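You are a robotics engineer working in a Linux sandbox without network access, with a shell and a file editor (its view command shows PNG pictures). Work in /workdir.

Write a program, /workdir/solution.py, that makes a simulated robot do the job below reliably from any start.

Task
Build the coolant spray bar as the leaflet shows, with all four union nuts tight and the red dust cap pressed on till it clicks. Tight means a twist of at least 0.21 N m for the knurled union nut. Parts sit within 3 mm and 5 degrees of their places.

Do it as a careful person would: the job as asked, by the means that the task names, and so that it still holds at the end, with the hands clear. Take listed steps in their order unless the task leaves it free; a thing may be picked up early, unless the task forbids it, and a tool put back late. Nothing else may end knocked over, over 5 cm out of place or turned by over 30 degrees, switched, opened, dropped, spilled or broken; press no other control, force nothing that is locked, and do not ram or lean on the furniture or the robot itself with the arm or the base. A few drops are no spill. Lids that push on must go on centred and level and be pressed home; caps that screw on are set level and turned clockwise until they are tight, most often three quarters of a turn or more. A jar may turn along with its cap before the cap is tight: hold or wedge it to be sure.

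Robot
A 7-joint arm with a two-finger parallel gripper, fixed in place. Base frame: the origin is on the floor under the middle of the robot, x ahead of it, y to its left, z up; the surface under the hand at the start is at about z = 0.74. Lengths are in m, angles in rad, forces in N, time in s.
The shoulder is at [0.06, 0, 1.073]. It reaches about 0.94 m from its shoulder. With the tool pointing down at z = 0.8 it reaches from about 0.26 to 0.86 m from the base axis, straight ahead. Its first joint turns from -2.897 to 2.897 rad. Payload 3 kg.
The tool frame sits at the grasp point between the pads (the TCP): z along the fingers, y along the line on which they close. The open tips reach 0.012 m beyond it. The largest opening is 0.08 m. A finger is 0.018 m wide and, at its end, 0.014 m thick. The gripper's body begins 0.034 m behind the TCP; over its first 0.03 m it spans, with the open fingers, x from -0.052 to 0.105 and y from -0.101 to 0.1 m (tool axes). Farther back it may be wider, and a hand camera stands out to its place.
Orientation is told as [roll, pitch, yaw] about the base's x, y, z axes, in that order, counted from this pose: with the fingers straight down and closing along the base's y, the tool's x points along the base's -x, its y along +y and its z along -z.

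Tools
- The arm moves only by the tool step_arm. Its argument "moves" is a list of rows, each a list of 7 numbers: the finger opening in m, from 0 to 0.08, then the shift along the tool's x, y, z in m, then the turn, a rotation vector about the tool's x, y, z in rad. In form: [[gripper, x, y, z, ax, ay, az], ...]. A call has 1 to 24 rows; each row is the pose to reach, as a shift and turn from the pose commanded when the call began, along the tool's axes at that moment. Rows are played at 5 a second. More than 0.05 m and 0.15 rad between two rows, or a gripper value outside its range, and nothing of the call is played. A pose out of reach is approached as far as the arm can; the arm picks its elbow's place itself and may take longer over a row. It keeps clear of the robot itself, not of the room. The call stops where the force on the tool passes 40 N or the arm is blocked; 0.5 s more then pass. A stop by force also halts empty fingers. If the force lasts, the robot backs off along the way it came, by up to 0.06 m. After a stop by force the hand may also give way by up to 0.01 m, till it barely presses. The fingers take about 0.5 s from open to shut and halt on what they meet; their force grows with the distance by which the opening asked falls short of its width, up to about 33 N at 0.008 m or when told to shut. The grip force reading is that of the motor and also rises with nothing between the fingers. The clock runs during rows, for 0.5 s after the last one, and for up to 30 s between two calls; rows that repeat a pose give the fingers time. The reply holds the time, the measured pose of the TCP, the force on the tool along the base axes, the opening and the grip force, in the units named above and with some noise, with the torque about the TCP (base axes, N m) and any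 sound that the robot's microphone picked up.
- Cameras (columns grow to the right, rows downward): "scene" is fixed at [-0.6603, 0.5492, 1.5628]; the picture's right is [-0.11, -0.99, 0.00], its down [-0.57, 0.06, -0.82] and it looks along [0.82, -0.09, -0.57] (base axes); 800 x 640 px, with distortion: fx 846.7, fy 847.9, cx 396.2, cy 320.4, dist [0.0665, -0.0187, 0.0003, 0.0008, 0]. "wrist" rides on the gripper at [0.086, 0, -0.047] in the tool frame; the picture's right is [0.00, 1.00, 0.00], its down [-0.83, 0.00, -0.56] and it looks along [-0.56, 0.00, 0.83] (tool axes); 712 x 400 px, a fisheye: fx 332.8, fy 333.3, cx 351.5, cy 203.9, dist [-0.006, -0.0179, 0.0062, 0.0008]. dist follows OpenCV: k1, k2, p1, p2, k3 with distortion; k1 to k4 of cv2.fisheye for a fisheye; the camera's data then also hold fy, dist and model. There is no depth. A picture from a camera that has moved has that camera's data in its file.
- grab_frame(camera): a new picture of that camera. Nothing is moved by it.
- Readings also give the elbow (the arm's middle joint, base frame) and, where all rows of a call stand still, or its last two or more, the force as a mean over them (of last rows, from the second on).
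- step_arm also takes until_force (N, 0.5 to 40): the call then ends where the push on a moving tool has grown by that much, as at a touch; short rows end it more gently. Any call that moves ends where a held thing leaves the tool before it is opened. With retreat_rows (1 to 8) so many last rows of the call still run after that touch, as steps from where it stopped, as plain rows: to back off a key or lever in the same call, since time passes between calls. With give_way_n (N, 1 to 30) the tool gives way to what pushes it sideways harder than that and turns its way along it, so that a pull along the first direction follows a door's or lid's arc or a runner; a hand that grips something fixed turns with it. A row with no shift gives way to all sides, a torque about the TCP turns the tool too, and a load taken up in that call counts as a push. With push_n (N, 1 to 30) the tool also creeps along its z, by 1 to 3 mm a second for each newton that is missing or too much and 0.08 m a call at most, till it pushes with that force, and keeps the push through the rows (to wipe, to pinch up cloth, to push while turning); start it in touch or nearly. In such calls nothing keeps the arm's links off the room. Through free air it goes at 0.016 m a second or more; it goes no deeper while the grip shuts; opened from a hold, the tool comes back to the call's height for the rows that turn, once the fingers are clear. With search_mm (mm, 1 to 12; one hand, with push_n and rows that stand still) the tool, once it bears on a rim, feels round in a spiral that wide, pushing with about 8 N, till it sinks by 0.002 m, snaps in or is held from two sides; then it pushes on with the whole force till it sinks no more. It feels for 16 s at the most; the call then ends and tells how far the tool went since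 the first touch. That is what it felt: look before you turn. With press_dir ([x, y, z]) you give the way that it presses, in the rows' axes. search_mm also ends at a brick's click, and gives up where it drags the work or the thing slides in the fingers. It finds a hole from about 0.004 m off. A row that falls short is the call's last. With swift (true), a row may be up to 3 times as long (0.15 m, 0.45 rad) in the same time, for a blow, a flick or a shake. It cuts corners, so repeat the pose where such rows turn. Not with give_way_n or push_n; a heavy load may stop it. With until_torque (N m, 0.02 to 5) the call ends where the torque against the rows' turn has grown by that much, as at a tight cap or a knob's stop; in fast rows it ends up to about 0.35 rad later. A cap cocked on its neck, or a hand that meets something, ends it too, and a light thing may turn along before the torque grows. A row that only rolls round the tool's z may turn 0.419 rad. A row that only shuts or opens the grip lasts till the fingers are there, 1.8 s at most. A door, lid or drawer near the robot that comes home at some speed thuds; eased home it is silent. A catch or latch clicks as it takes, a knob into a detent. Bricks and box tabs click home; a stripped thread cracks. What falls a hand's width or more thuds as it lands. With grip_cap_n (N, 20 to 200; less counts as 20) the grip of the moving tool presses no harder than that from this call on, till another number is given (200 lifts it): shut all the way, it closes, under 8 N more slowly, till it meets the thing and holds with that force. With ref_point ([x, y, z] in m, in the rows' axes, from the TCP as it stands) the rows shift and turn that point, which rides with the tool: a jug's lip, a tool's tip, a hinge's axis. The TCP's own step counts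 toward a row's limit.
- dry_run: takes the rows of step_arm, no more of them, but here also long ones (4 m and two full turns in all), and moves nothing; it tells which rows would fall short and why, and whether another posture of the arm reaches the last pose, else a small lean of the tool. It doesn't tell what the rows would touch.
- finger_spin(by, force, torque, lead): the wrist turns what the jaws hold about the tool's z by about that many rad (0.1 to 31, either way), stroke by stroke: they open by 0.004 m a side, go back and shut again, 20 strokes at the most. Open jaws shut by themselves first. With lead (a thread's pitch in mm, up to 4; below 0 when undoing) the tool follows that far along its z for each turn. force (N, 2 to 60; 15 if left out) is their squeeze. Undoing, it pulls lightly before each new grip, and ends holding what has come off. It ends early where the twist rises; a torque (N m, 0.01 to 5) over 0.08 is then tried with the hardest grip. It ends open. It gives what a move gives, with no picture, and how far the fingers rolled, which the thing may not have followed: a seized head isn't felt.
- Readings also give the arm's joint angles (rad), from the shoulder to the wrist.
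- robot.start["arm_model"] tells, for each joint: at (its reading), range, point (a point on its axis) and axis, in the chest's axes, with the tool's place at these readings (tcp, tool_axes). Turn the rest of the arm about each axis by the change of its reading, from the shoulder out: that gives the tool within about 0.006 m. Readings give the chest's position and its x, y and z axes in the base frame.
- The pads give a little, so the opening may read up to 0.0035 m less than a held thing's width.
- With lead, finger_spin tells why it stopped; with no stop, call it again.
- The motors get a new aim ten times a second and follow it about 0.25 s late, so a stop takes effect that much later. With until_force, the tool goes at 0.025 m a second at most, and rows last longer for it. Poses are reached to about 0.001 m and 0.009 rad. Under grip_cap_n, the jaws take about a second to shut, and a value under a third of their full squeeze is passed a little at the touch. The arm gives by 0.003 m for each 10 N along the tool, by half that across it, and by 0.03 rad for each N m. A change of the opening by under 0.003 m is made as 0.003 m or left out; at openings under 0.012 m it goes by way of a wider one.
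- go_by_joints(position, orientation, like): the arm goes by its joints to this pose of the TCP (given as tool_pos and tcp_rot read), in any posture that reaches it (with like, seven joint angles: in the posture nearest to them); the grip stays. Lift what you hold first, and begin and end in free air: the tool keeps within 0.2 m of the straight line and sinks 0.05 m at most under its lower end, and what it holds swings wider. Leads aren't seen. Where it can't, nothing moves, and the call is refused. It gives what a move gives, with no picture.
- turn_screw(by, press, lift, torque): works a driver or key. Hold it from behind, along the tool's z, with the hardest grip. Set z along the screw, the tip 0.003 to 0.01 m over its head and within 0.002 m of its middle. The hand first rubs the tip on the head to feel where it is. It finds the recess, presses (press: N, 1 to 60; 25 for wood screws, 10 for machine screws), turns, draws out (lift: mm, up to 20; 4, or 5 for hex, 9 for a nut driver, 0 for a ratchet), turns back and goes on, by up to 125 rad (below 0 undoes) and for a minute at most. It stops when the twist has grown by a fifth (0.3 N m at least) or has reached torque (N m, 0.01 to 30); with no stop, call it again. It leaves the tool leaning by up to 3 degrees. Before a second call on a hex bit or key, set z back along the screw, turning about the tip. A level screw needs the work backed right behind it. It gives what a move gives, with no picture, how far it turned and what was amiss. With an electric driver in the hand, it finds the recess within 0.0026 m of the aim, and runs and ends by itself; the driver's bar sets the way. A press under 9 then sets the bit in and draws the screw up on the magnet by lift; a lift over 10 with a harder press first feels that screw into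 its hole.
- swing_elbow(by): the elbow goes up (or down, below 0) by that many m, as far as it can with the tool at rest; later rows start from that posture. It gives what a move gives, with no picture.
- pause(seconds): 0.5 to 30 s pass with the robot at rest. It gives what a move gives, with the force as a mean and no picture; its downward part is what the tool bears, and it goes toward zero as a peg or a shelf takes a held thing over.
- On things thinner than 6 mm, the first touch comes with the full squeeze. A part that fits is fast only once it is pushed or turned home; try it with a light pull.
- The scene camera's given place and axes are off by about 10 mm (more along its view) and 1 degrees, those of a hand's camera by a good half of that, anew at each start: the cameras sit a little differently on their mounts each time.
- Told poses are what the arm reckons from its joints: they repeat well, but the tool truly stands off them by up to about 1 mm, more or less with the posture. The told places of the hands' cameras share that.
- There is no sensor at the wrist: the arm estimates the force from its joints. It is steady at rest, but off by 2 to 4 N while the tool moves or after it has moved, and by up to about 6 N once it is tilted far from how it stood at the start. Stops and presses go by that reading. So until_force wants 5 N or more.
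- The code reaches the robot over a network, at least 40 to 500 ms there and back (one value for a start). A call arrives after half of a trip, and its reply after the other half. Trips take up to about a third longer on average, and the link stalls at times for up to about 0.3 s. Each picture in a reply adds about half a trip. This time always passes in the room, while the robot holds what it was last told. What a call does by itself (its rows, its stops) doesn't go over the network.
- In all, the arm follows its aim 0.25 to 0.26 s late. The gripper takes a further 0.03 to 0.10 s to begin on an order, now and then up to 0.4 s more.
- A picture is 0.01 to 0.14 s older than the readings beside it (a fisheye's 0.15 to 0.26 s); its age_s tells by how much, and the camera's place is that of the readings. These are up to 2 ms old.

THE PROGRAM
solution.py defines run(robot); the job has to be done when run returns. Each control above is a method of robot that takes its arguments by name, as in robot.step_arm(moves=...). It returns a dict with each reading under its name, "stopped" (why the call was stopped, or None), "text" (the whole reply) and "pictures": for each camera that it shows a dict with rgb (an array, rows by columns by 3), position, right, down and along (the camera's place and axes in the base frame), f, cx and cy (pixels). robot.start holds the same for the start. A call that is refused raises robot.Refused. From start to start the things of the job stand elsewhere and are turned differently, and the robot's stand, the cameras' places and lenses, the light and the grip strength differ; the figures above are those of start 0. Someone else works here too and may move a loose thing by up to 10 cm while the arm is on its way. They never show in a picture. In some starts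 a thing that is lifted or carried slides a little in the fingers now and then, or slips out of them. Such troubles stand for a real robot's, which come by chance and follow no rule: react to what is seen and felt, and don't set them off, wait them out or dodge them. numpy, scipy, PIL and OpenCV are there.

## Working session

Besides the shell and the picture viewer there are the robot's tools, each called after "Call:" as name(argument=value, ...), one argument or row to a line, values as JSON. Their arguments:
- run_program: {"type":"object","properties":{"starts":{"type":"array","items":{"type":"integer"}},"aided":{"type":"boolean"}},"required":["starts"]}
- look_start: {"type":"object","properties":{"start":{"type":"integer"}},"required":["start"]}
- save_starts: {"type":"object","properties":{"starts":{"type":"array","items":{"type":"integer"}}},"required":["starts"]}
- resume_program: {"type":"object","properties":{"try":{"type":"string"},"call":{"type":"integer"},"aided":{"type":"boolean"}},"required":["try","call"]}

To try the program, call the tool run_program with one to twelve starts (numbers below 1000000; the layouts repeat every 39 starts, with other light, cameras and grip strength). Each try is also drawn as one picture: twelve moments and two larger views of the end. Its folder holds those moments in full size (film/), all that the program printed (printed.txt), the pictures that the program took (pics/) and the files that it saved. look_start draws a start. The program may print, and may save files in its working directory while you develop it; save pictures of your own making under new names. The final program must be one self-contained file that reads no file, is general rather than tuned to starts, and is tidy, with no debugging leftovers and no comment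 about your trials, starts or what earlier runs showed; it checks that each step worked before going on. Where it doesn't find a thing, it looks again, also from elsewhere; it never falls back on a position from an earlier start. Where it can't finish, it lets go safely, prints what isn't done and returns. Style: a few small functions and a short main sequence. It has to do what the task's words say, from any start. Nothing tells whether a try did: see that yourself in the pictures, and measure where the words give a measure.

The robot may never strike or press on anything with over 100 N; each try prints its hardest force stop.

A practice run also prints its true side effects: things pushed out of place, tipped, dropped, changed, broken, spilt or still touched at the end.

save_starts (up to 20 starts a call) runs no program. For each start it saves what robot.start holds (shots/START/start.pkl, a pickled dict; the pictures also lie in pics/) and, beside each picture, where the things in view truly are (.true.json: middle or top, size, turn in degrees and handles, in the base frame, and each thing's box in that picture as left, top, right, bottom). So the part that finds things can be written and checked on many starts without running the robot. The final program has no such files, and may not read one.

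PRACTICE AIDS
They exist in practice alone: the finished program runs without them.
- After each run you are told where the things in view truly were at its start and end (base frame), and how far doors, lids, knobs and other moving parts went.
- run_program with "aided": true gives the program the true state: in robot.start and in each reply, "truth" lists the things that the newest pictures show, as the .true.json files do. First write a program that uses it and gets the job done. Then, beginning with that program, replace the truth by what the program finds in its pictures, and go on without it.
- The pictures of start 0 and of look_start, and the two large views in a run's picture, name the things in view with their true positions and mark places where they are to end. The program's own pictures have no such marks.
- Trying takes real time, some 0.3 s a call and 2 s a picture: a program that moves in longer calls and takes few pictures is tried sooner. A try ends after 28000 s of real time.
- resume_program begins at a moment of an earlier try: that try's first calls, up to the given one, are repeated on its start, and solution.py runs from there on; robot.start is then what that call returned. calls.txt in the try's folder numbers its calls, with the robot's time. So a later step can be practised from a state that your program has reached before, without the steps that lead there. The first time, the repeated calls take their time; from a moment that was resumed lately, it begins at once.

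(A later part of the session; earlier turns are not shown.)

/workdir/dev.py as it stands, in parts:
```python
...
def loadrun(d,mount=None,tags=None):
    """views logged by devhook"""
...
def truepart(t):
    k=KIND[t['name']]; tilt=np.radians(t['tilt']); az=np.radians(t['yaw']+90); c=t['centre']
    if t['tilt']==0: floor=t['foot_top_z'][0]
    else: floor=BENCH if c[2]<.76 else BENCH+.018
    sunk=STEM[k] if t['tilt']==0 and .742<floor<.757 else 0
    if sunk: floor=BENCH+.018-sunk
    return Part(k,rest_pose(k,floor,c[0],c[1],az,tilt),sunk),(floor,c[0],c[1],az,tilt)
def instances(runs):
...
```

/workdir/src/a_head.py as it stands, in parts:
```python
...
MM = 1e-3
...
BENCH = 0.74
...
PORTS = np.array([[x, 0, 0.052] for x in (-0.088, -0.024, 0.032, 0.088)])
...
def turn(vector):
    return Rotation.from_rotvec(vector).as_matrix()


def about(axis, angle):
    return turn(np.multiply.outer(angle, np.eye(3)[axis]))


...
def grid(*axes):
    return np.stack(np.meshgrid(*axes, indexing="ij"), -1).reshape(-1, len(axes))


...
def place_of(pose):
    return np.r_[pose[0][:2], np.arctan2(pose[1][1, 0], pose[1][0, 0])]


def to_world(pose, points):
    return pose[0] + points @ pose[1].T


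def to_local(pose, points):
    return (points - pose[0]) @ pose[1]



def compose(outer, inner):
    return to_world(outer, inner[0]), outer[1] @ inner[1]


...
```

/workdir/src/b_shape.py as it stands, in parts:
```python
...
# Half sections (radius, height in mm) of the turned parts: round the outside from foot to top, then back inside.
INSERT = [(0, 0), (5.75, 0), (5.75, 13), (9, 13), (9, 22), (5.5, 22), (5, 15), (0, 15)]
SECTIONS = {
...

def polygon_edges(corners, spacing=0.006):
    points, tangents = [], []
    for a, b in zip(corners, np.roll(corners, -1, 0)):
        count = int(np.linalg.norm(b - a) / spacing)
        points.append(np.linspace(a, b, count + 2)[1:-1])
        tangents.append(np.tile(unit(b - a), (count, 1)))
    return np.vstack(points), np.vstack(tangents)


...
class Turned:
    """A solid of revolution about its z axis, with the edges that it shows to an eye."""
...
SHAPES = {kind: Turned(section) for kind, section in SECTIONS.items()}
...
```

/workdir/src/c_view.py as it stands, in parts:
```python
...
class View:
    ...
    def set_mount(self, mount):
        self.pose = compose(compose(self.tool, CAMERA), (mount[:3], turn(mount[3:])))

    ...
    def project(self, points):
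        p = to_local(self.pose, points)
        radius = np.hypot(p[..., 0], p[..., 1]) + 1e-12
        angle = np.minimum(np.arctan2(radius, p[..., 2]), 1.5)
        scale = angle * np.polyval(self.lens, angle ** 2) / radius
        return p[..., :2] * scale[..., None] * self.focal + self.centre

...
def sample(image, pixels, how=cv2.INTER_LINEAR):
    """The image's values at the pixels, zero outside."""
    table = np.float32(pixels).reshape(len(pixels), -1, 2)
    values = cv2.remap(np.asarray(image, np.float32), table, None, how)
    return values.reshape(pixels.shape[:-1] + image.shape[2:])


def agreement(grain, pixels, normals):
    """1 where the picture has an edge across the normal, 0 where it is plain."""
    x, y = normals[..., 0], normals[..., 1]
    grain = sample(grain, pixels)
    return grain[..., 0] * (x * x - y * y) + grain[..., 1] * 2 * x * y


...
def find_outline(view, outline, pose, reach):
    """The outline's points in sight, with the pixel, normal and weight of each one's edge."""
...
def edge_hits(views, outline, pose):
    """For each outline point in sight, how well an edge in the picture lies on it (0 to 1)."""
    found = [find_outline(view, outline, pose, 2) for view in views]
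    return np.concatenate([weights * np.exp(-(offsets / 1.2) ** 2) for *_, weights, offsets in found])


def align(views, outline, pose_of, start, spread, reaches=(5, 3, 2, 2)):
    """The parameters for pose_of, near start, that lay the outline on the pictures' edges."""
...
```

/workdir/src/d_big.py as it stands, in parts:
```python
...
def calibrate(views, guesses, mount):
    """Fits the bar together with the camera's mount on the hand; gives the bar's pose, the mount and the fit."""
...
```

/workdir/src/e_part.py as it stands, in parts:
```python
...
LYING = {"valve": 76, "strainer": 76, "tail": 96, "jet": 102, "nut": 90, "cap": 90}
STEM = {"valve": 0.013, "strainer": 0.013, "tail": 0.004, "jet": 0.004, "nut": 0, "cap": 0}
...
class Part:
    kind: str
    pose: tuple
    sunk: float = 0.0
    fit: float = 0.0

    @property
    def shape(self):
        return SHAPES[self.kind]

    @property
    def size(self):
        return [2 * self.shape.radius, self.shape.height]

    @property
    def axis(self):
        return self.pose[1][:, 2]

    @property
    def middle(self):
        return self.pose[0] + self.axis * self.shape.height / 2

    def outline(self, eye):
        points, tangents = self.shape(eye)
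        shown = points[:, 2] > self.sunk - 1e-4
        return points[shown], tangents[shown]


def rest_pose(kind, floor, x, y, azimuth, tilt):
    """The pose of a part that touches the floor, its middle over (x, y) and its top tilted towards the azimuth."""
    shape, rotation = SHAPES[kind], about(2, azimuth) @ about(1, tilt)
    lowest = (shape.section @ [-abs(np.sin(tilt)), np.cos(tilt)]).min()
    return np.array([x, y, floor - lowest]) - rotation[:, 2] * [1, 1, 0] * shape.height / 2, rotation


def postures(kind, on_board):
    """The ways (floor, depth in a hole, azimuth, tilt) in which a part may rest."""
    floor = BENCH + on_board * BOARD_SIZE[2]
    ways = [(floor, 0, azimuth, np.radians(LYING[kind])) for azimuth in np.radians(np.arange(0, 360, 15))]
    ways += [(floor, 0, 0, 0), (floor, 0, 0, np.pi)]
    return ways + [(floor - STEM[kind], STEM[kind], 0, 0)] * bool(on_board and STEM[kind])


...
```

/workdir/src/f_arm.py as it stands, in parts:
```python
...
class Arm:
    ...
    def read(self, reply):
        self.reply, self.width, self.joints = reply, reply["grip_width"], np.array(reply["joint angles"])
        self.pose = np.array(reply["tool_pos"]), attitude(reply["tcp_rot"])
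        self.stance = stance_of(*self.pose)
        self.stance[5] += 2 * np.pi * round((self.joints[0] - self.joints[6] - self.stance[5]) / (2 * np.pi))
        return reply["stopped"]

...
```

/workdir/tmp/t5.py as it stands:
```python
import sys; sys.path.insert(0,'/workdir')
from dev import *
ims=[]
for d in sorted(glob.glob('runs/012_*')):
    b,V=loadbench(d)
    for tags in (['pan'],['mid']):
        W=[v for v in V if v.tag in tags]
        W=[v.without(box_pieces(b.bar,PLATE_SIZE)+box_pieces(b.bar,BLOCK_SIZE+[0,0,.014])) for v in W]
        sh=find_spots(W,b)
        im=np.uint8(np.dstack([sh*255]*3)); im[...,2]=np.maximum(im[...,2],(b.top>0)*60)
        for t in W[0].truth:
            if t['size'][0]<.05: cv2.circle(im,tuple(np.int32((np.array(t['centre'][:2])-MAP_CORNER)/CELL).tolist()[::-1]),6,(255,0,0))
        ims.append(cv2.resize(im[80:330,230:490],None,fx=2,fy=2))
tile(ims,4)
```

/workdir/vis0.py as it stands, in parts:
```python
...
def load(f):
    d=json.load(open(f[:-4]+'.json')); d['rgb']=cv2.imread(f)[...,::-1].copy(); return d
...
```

View /workdir/tmp/c.png

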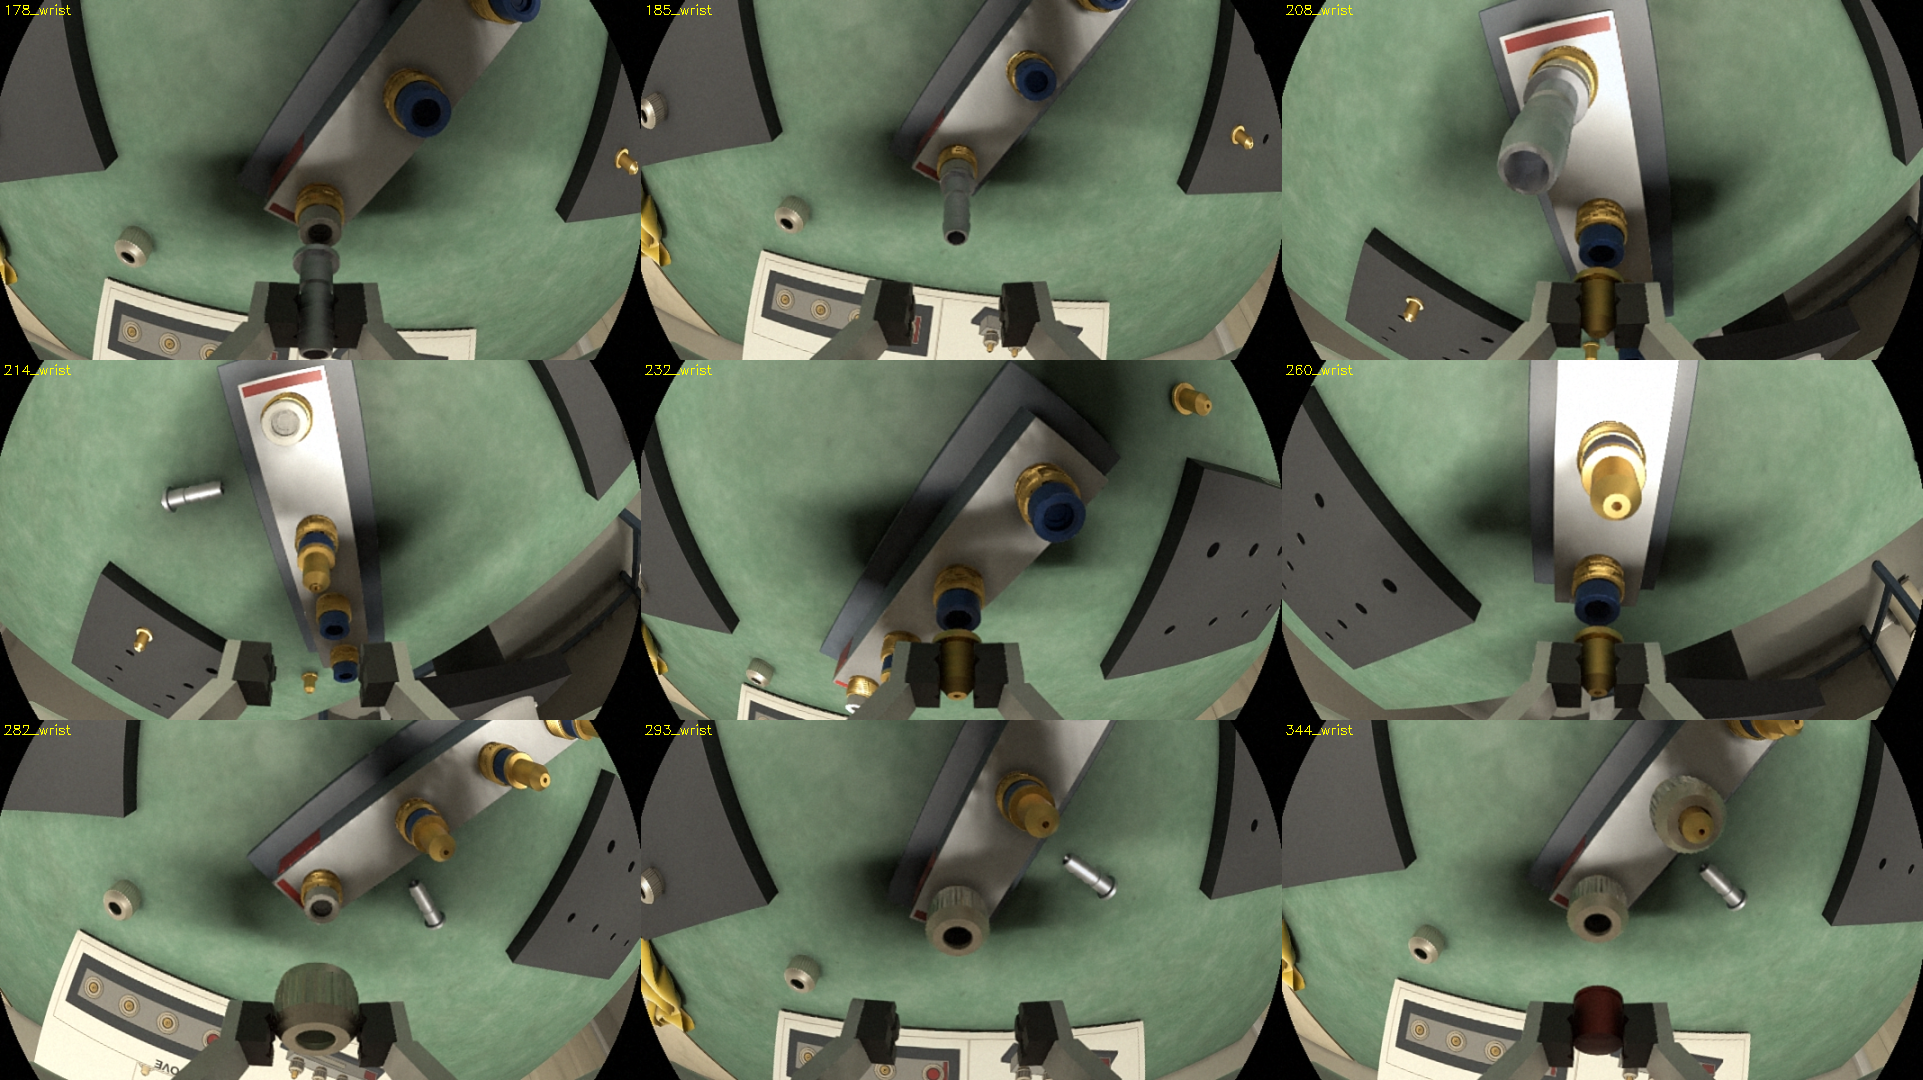

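```bash
cd /workdir; sed -i "s/if t\['size'\]\[0\]<.05: cv2/if t['name'] in KIND: cv2/" tmp/t5.py; rm tmp/c.png; python3 tmp/t5.py
```

```text
(no output)
```

View /workdir/tmp/c.png

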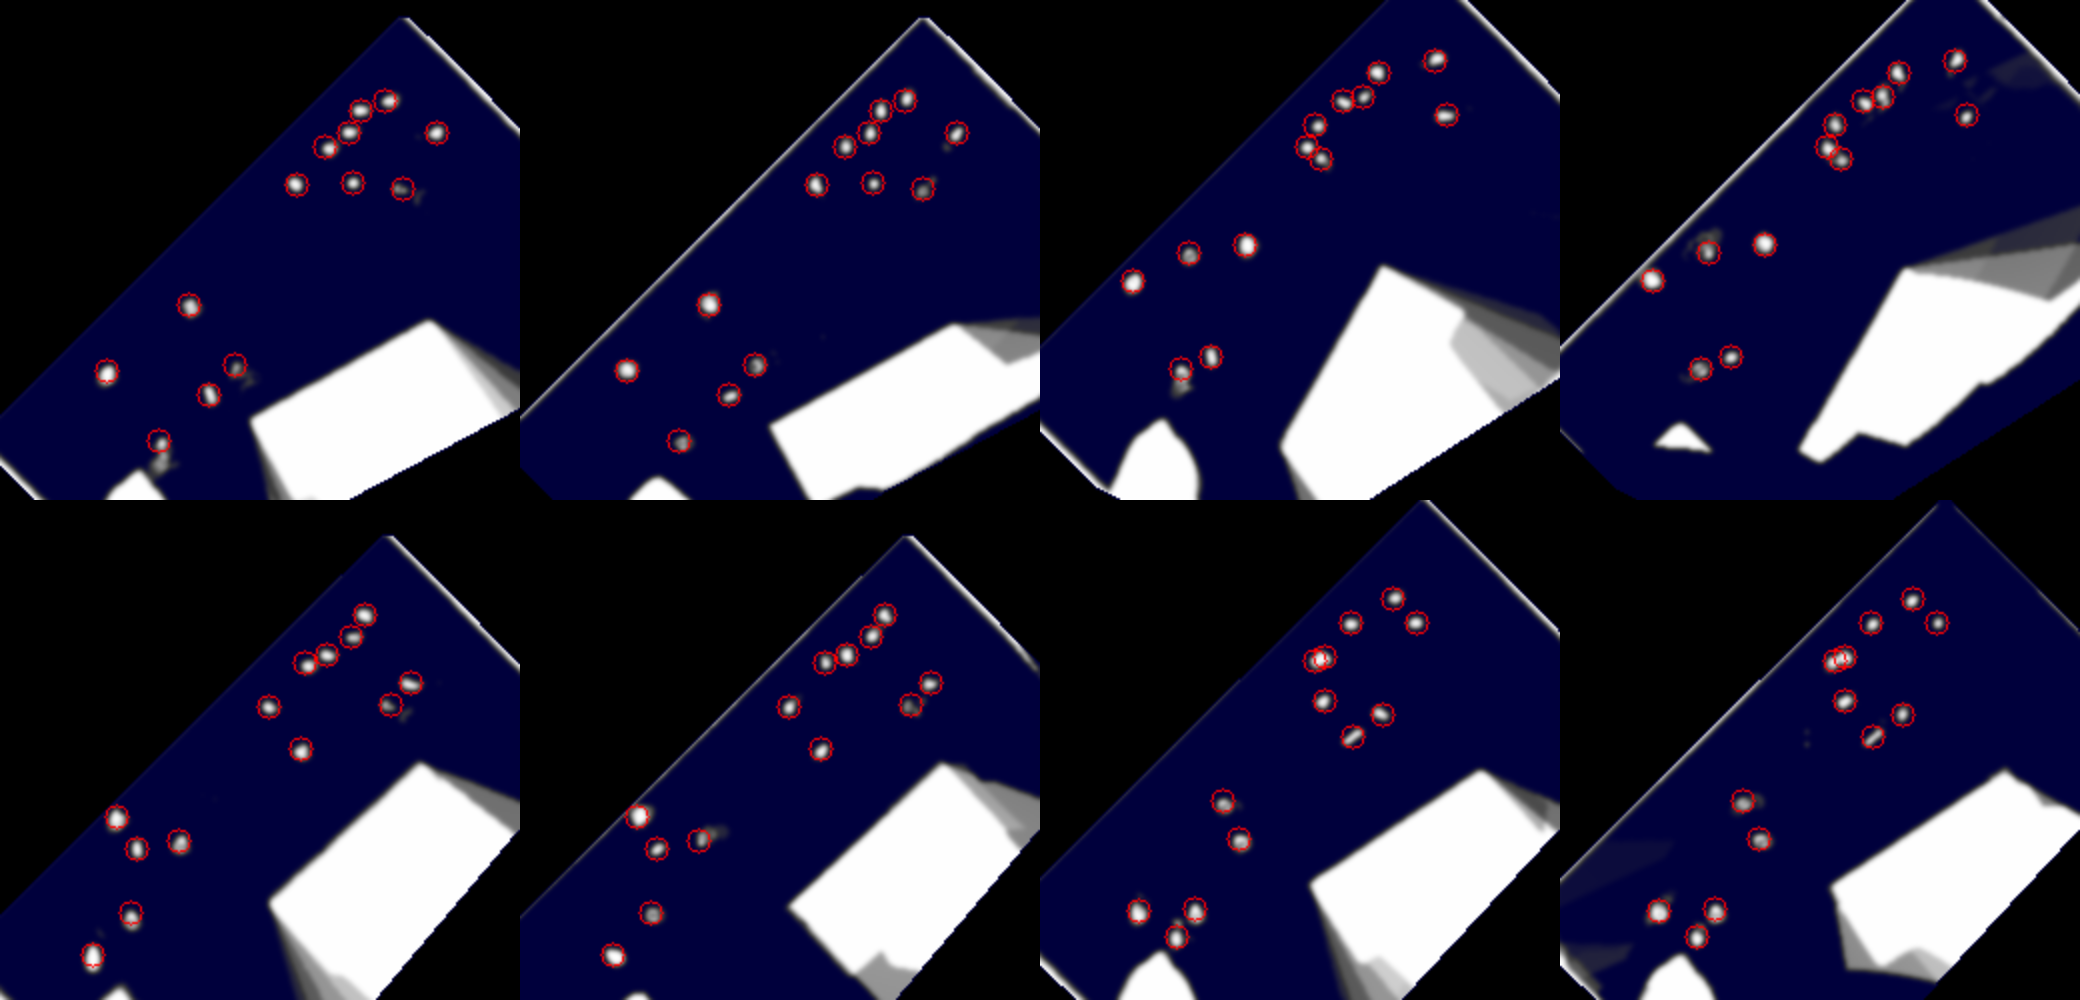

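```bash
cd /workdir; python3 - <<'E'
s=open('/workdir/src/e_part.py').read()
s=s[:s.index('def postures')]+'''def postures(kind, floor, leaning):
    """The ways (floor, depth in a hole, azimuth, tilt) in which a part may rest on the floor."""
    tilts = np.radians([25, 45, 65, 115, 135, 155] if leaning else [LYING[kind]])
    ways = [(floor, 0, *angles) for angles in grid(np.radians(np.arange(0, 360, 15)), tilts)]
    if not leaning:
        ways += [(floor, 0, 0, 0), (floor, 0, 0, np.pi)]
        ways += [(floor - STEM[kind], STEM[kind], 0, 0)] * bool(floor > BENCH and STEM[kind])
    return ways


def best_shift(views, part, shifts):
    """How well the best of the shifts lays the part's outline on the pictures, and that shift."""
    merit = 0
    for view in views:
        points, tangents = part.outline(to_local(part.pose, view.pose[0]))
        pixels, normals = view.normals(to_world(part.pose, points[::2]), tangents[::2] @ part.pose[1].T)
        moves = view.project(part.middle + shifts) - view.project(part.middle)
        seen = sample(view.clear, pixels)
        merit = merit + (agreement(view.soft_grain, pixels + moves[:, None], normals) - 0.15) @ seen
    return merit.max(), shifts[merit.argmax()]


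def weigh(views, part):
    """Notes how well the part fits (0 to 1) and how much it explains, letting each picture be a little off."""
    def pose_of(shift):
        return part.pose[0] + shift, part.pose[1]

    hits = np.concatenate([edge_hits([view], part.outline, pose_of(
        align([view], part.outline, pose_of, np.zeros(3), [0.15 * MM] * 3, (3, 2)))) for view in views])
    part.fit, part.evidence = hits.sum() / (len(hits) + 10), (hits - 0.25).sum()
    return part


def identify(views, kinds, spot, floors, leaning=False):
    """The part, of one of the kinds, that best explains the pictures of the spot."""
    shifts, rough, fitted = grid(*[np.arange(-8, 9) * MM] * 2, [0]), [], []
    for kind in kinds:
        for floor, sunk, azimuth, tilt in (way for floor in floors for way in postures(kind, floor, leaning)):
            part = Part(kind, rest_pose(kind, floor, *spot, azimuth, tilt), sunk)
            merit, shift = best_shift(views, part, shifts)
            rough.append((merit, part, [floor, *(spot + shift[:2]), azimuth, tilt]))
    for _, part, start in sorted(rough, key=lambda entry: -entry[0])[:6]:
        spread = [0.2 * MM, 0.003, 0.003, 0.2, 0.2 if leaning else 1e-4]
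        place = align(views, part.outline, lambda x: rest_pose(part.kind, *x), start, spread, (4, 3, 2))
        part.pose = rest_pose(part.kind, start[0], *place[1:4], place[4] if leaning else start[4])
        fitted.append(weigh(views, part))
    return max(fitted, key=lambda part: part.evidence)
'''
s=s.replace("    fit: float = 0.0\n","    fit: float = 0.0\n    evidence: float = 0.0\n")
open('/workdir/src/e_part.py','w').write(s)
s=open('/workdir/src/b_shape.py').read()
a=s.index('INSERT = '); b=s.index('def polygon_edges')
s=s[:a]+'''INSERT = [(0, 0), (5.75, 0), (5.75, 13), (9, 13), (9, 22), (5.5, 22), (5, 17), (0, 17)]
SECTIONS = {
    "port": [(11, -14), (11, -1), (10, 0), (6.7, 0), (6.4, -14)],
    "valve": INSERT,
    "strainer": INSERT,
    "tail": [(0, 0), (4.5, 0), (4.5, 4), (9, 4), (9, 6.5), (5.8, 6.5), (5.8, 39), (5.3, 43), (3.8, 43), (3.8, 10), (0, 10)],
    "jet": [(0, 0), (4.5, 0), (4.5, 4), (9, 4), (9, 6.5), (6, 6.5), (6, 20.5), (3, 24), (0, 24)],
    "nut": [(12, 0), (14, 0), (14, 4), (15, 4), (15, 18.5), (11, 23), (6.75, 23), (6.75, 20.5), (12, 20.5)],
    "cap": [(6.3, 0), (8.5, 0), (8.5, 1.8), (8, 1.8), (8, 18), (0, 18), (0, 16.5), (6.3, 16.5)],
}


'''+s[b:]
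open('/workdir/src/b_shape.py','w').write(s)
E
cat > tmp/fitprof.py <<'E'
import sys; sys.path.insert(0,'/workdir')
from dev import *
I=instances(sorted(glob.glob('runs/012_*'))); D={}
for t,W,d in I:
    if t['tilt']==39: continue
    p,(fl,x,y,az,tilt)=truepart(t)
    p=identify(W,[p.kind],np.array([x,y]),[BENCH+.018*(t['foot_top_z'][0]>.743 and t['tilt'] in(0,180))])
    if abs(np.degrees(np.arccos(p.axis[2]))-t['tilt'])>5: print('wrong',d,p.kind,t['tilt']); continue
    for v in W: D.setdefault(p.kind,[]).append([copy(p),v])
for kind,L in D.items():
    if kind not in sys.argv[1:]: continue
    sec=np.array(SECTIONS[kind],float); H=sec[:,1].max()
    def refit():
        for e in L:
            p,v=e; f=lambda s:(p.pose[0]+s[:3],turn(s[3:])@p.pose[1])
            p.pose=f(align([v],p.outline,f,np.zeros(6),[.3*MM]*3+[1e-4,1e-4,.02],(3,2)))
    def score(sec):
        SHAPES[kind]=Turned(sec); tot=0
        for p,v in L:
            *_,w,o=find_outline(v,p.outline,p.pose,2); tot+=(w*np.exp(-(o/1.)**2)).mean()
        return tot/len(L)
    print(kind,len(L),'start',score(sec))
    for rnd in range(3):
        score(sec); refit()
        for c in (0,1):
            for val in sorted(set(sec[:,c])):
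                if val==0 or (c==1 and val==H): continue
                m=sec[:,c]==val; ds=np.arange(-.6,.61,.15)*(1 if c==0 else 2); sc=[]
                for dd in ds:
                    s2=sec.copy(); s2[m,c]+=dd; sc.append(score(s2)-.001*abs(dd))
                sec[m,c]+=ds[np.argmax(sc)]+1e-4*np.random.rand()
        print(round(score(sec),3),[tuple(r) for r in sec.round(2).tolist()])
E
python3 tmp/fitprof.py valve strainer jet & python3 tmp/fitprof.py nut tail cap > tmp/o.txt; wait; cat tmp/o.txt
```

```text
tail 8 start 0.39997977164764587
0.539 [(0.0, 0.0), (4.2, 0.0), (4.2, 3.7), (9.0, 3.7), (9.0, 6.8), (5.95, 6.8), (5.95, 38.7), (5.15, 43.0), (4.1, 43.0), (4.1, 10.0), (0.0, 10.0)]
0.562 [(0.0, 0.0), (4.2, 0.0), (4.2, 3.7), (9.0, 3.7), (9.0, 6.8), (5.95, 6.8), (5.95, 38.1), (5.15, 43.0), (3.8, 43.0), (3.8, 10.0), (0.0, 10.0)]
0.582 [(0.0, 0.0), (4.65, 0.0), (4.65, 3.7), (9.0, 3.7), (9.0, 6.5), (5.95, 6.5), (5.95, 37.8), (5.0, 43.0), (3.8, 43.0), (3.8, 10.0), (0.0, 10.0)]
nut 30 start 0.39025970223350265
0.594 [(12.0, 0.0), (14.0, 0.0), (14.0, 4.0), (15.0, 4.0), (15.0, 18.2), (11.15, 23.0), (6.45, 23.0), (6.45, 20.2), (12.0, 20.2)]
0.603 [(12.0, 0.0), (14.0, 0.0), (14.0, 4.0), (15.0, 4.0), (15.0, 18.2), (11.15, 23.0), (6.45, 23.0), (6.45, 20.2), (12.0, 20.2)]
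0.604 [(12.0, 0.0), (14.0, 0.0), (14.0, 4.0), (15.0, 4.0), (15.0, 18.2), (11.15, 23.0), (6.45, 23.0), (6.45, 20.2), (12.0, 20.2)]
cap 8 start 0.40349735014395405
0.515 [(6.3, 0.0), (9.1, 0.0), (9.1, 1.8), (8.15, 1.8), (8.15, 18.0), (0.0, 18.0), (0.0, 15.9), (6.3, 15.9)]
0.564 [(6.3, 0.0), (9.1, 0.0), (9.1, 1.5), (8.15, 1.5), (8.15, 18.0), (0.0, 18.0), (0.0, 15.9), (6.3, 15.9)]
0.57 [(6.3, 0.0), (9.1, 0.0), (9.1, 1.5), (8.15, 1.5), (8.15, 18.0), (0.0, 18.0), (0.0, 15.9), (6.3, 15.9)]
```

```bash
cd /workdir; python3 tmp/fitprof.py valve strainer > tmp/o1.txt 2>&1 & python3 tmp/fitprof.py jet > tmp/o.txt 2>&1; wait; cat tmp/o1.txt tmp/o.txt
```

```text
jet 24 start 0.4190441128111062
0.566 [(0.0, 0.0), (4.5, 0.0), (4.5, 3.7), (9.0, 3.7), (9.0, 6.5), (6.0, 6.5), (6.0, 20.5), (3.45, 24.0), (0.0, 24.0)]
0.578 [(0.0, 0.0), (4.5, 0.0), (4.5, 3.7), (9.0, 3.7), (9.0, 6.2), (6.0, 6.2), (6.0, 20.5), (3.45, 24.0), (0.0, 24.0)]
0.583 [(0.0, 0.0), (4.35, 0.0), (4.35, 3.7), (9.0, 3.7), (9.0, 6.2), (6.0, 6.2), (6.0, 20.5), (3.45, 24.0), (0.0, 24.0)]
```

```bash
cd /workdir; python3 tmp/fitprof.py valve strainer; cat > tmp/fitport.py <<'E'
import sys; sys.path.insert(0,'/workdir')
from dev import *
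L=[]
for d in sorted(glob.glob('runs/012_*')):
    C=loadrun(d,tags=['cal']); s=int(d.split('start')[1])%39; B=json.load(open(f'/workdir/shots/{s}/pics/000_scene.true.json'))['things'][0]
    bar,m,q=calibrate(C,[[*B['centre'][:2],np.radians(B['yaw'])]],np.zeros(6)); print(q,m*1e3)
    for v in C:
        f=lambda y:(bar[0]+y[:3],about(2,y[3])@bar[1]); y=align([v],bar_outline,f,np.zeros(4),[.003]*3+[.01],(3,2,2)); L.append((f(y),v))
    print(np.array([(p[0]-bar[0])*1e3 for p,v in L[-6:]]).T.round(2))
sec=np.array(SECTIONS['port'],float)
def score(sec,ports=PORTS):
    S=Turned(sec); tot=[]
    for p,v in L:
        for port in ports:
            *_,w,o=find_outline(v,S,compose(p,(port,np.eye(3))),2); tot+=list(w*np.exp(-(o/1.)**2))
    return np.mean(tot)
print(score(sec))
for c,i in [(0,(0,1)),(0,(2,)),(0,(3,)),(0,(4,)),(1,(1,)),(1,(2,3))]:
    ds=np.arange(-.6,.61,.15); sc=[]
    for dd in ds:
        s2=sec.copy(); s2[list(i),c]+=dd; sc.append(score(s2))
    print(c,i,np.array(sc).round(3)); sec[list(i),c]+=ds[np.argmax(sc)]
print(sec)
for port in PORTS: print([round(score(sec,[port+[dx*MM,0,0]]),3) for dx in (-.5,-.25,0,.25,.5)])
E
python3 tmp/fitport.py
```

```text
strainer 24 start 0.40353537973995096
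0.544 [(0.0, 0.0), (5.9, 0.0), (5.9, 13.3), (9.0, 13.3), (9.0, 22.0), (5.95, 22.0), (5.6, 17.6), (0.0, 17.6)]
0.577 [(0.0, 0.0), (5.9, 0.0), (5.9, 13.3), (9.0, 13.3), (9.0, 22.0), (6.1, 22.0), (5.6, 17.6), (0.0, 17.6)]
0.581 [(0.0, 0.0), (5.9, 0.0), (5.9, 13.3), (9.0, 13.3), (9.0, 22.0), (6.1, 22.0), (5.6, 17.6), (0.0, 17.6)]
valve 6 start 0.40295768279228145
0.594 [(0.0, 0.0), (5.9, 0.0), (5.9, 12.7), (9.0, 12.7), (9.0, 22.0), (5.95, 22.0), (5.6, 17.6), (0.0, 17.6)]
0.628 [(0.0, 0.0), (5.9, 0.0), (5.9, 12.7), (9.0, 12.7), (9.0, 22.0), (5.95, 22.0), (5.6, 17.6), (0.0, 17.6)]
0.63 [(0.0, 0.0), (5.9, 0.0), (5.9, 12.7), (9.0, 12.7), (9.0, 22.0), (5.95, 22.0), (5.6, 17.6), (0.0, 17.6)]
0.5796357758837122 [-2.0566  2.1468  5.7588  1.1362 -1.7768 -3.7407]
[[-0.01  0.4   0.17 -0.26  0.33  0.03]
 [-0.17  0.14  0.26  0.36 -0.2  -0.18]
 [-0.53  0.06  0.46  0.07  0.21 -0.04]]
0.5672208076324476 [ -4.6863  -0.5398 -12.6032   5.1457   6.7335  -2.4313]
[[ 0.25  0.13 -0.02 -0.53 -0.87  0.37]
 [-0.28 -0.37  0.07  0.21  0.23  0.04]
 [ 0.1   0.15 -0.21 -0.31 -0.19 -0.14]]
0.616172537107877 [ 3.0295 -2.2627 -6.2292  2.1836  2.1354  1.6821]
[[-0.04 -0.43  0.02  0.36  0.4   0.05]
 [-0.03  0.28 -0.13  0.09 -0.39  0.06]
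 [-0.16 -0.14  0.13 -0.26  0.27 -0.2 ]]
0.5662651120203513 [ -1.5867   2.4372 -12.0864  -0.1636  -4.894    5.063 ]
[[ 0.02 -0.06 -0.13  0.01 -0.15 -0.04]
 [-0.07  0.04 -0.18 -0.12  0.35  0.09]
 [-0.03 -0.23 -0.01  0.03  0.28 -0.39]]
0.5912449020121552
0 (0, 1) [0.528 0.529 0.576 0.6   0.591 0.552 0.493 0.438 0.392]
0 (2,) [0.549 0.579 0.603 0.611 0.6   0.575 0.547 0.561 0.558]
0 (3,) [0.593 0.596 0.601 0.608 0.611 0.609 0.596 0.578 0.556]
0 (4,) [0.616 0.615 0.615 0.613 0.611 0.61  0.608 0.608 0.607]
1 (1,) [0.608 0.611 0.613 0.615 0.616 0.615 0.614 0.609 0.586]
1 (2, 3) [0.565 0.561 0.582 0.602 0.616 0.619 0.611 0.594 0.573]
[[ 10.85 -14.  ]
 [ 10.85  -1.  ]
 [  9.85   0.15]
 [  6.7    0.15]
 [  5.8  -14.  ]]
[np.float64(0.482), np.float64(0.536), np.float64(0.547), np.float64(0.51), np.float64(0.451)]
[np.float64(0.535), np.float64(0.613), np.float64(0.639), np.float64(0.59), np.float64(0.505)]
[np.float64(0.512), np.float64(0.62), np.float64(0.671), np.float64(0.619), np.float64(0.517)]
[np.float64(0.474), np.float64(0.554), np.float64(0.617), np.float64(0.611), np.float64(0.543)]
```

```bash
cd /workdir; python3 - <<'E'
s=open('/workdir/src/b_shape.py').read()
a=s.index('INSERT = '); b=s.index('def polygon_edges')
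s=s[:a]+'''INSERT = [(0, 0), (5.9, 0), (5.9, 13), (9, 13), (9, 22), (6, 22), (5.6, 17.6), (0, 17.6)]
FLANGE = [(0, 0), (4.5, 0), (4.5, 3.8), (9, 3.8), (9, 6.3), (6, 6.3)]
SECTIONS = {
    "port": [(10.9, -14), (10.9, -1), (9.9, 0), (6.7, 0), (6.2, -14)],
    "valve": INSERT,
    "strainer": INSERT,
    "tail": FLANGE + [(6, 38), (5.1, 43), (3.8, 43), (3.8, 10), (0, 10)],
    "jet": FLANGE + [(6, 20.5), (3.4, 24), (0, 24)],
    "nut": [(12, 0), (14, 0), (14, 4), (15, 4), (15, 18.2), (11.1, 23), (6.5, 23), (6.5, 20.2), (12, 20.2)],
    "cap": [(6.3, 0), (8.7, 0), (8.7, 1.5), (8.1, 1.5), (8.1, 18), (0, 18), (0, 16), (6.3, 16)],
}


'''+s[b:]
open('/workdir/src/b_shape.py','w').write(s)
E
cat > tmp/t6.py <<'E'
import sys; sys.path.insert(0,'/workdir')
from dev import *
for d in sorted(glob.glob('runs/012_*')):
    V=loadrun(d,tags=['cal','pan','mid']); s=int(d.split('start')[1])%39; B=json.load(open(f'/workdir/shots/{s}/pics/000_scene.true.json'))['things'][0]
    g=[[*B['centre'][:2],np.radians(B['yaw'])]]
    for tags in (['cal'],['cal','pan'],['cal','pan','mid'],['pan','mid']):
        W=[v for v in V if v.tag in tags]
        bar,m,q=calibrate(W,g,np.zeros(6)); bar,m2,q2=calibrate(W,[place_of(bar)],m)
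        W[0].set_mount(m2); e=to_local(W[0].pose,W[0].tool[0]+W[0].tool[1]@[0,0,.02]); W[0].set_mount(0*m)
        print(s,tags,round(q,3),round(q2,3),(m*1e3).round(1),(m2*1e3).round(1),'tcp',((to_local(W[0].tool,to_world(W[0].pose,e))-[0,0,.02])*1e3).round(2))
E
python3 tmp/t6.py
```

```text
11 ['cal'] 0.587 0.587 [-1.9  2.1  5.9  0.9 -2.9 -0.6] [-1.9  2.1  5.9  0.9 -3.  -0.3] tcp [ 4.97  2.17 -3.83]
11 ['cal', 'pan'] 0.541 0.541 [-2.1  1.8  6.3 -0.9 -1.8 -4.7] [-2.1  1.8  6.3 -0.8 -1.8 -4.7] tcp [ 5.06  2.09 -4.15]
11 ['cal', 'pan', 'mid'] 0.551 0.551 [-2.1  1.6  6.2 -1.6 -1.5 -4.4] [-2.1  1.6  6.2 -1.6 -1.6 -4.4] tcp [ 4.94  2.13 -4.09]
11 ['pan', 'mid'] 0.533 0.533 [-1.9  1.   8.  -2.1 -2.  -3.4] [-2.   0.9  8.  -2.2 -1.8 -3.6] tcp [ 5.4   2.08 -5.91]
18 ['cal'] 0.577 0.578 [ -4.8  -0.6 -12.5   4.9   7.1  -3.7] [ -5.   -0.5 -12.5   5.2   8.2  -4.8] tcp [-7.92  3.85  9.59]
18 ['cal', 'pan'] 0.587 0.586 [ -4.   -0.7 -12.5   4.2   2.9   1.2] [ -4.   -0.8 -12.5   4.2   2.9   1.2] tcp [-7.99  3.7   9.5 ]
18 ['cal', 'pan', 'mid'] 0.57 0.57 [ -4.2  -0.4 -12.7   5.9   4.7   0.8] [ -4.2  -0.4 -12.7   5.9   4.8   0.8] tcp [-7.89  3.71  9.77]
18 ['pan', 'mid'] 0.591 0.591 [ -3.9   0.8 -12.4   8.4   4.7   1. ] [ -3.9   0.8 -12.5   8.4   4.7   1. ] tcp [-7.02  3.42 10.01]
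25 ['cal'] 0.628 0.628 [ 3.  -2.3 -6.2  2.1  2.3  1.6] [ 3.  -2.3 -6.2  2.1  2.1  1.8] tcp [-5.49 -3.19  3.62]
25 ['cal', 'pan'] 0.613 0.613 [ 2.9 -2.4 -6.1  2.   2.9 -4.6] [ 2.9 -2.4 -6.1  2.   2.9 -4.6] tcp [-5.51 -3.42  3.51]
25 ['cal', 'pan', 'mid'] 0.615 0.615 [ 3.  -2.3 -6.1  2.3  2.8 -4.4] [ 3.  -2.3 -6.1  2.3  2.8 -4.4] tcp [-5.5  -3.43  3.54]
25 ['pan', 'mid'] 0.612 0.611 [ 3.7 -3.2 -5.6  1.6  1.5 -4.5] [ 3.7 -3.2 -5.5  1.5  1.5 -4.5] tcp [-5.87 -3.99  2.62]
5 ['cal'] 0.581 0.581 [ -1.7   2.3 -12.   -1.   -4.5   4.2] [ -1.5   2.3 -12.   -0.8  -5.5   5.5] tcp [-4.73  2.3  11.31]
5 ['cal', 'pan'] 0.531 0.531 [ -1.4   2.  -11.7  -2.8  -6.1   6.1] [ -1.4   2.  -11.7  -2.8  -6.1   6.2] tcp [-4.72  2.3  11.05]
5 ['cal', 'pan', 'mid'] 0.545 0.545 [ -1.4   1.9 -11.7  -3.1  -6.3   6. ] [ -1.4   1.9 -11.7  -3.1  -6.3   6. ] tcp [-4.71  2.29 10.99]
5 ['pan', 'mid'] 0.526 0.525 [  0.3   2.6 -10.6  -3.2  -8.3   6.2] [  0.4   2.7 -10.7  -3.2  -8.4   6.2] tcp [-3.54  0.79 10.71]
```

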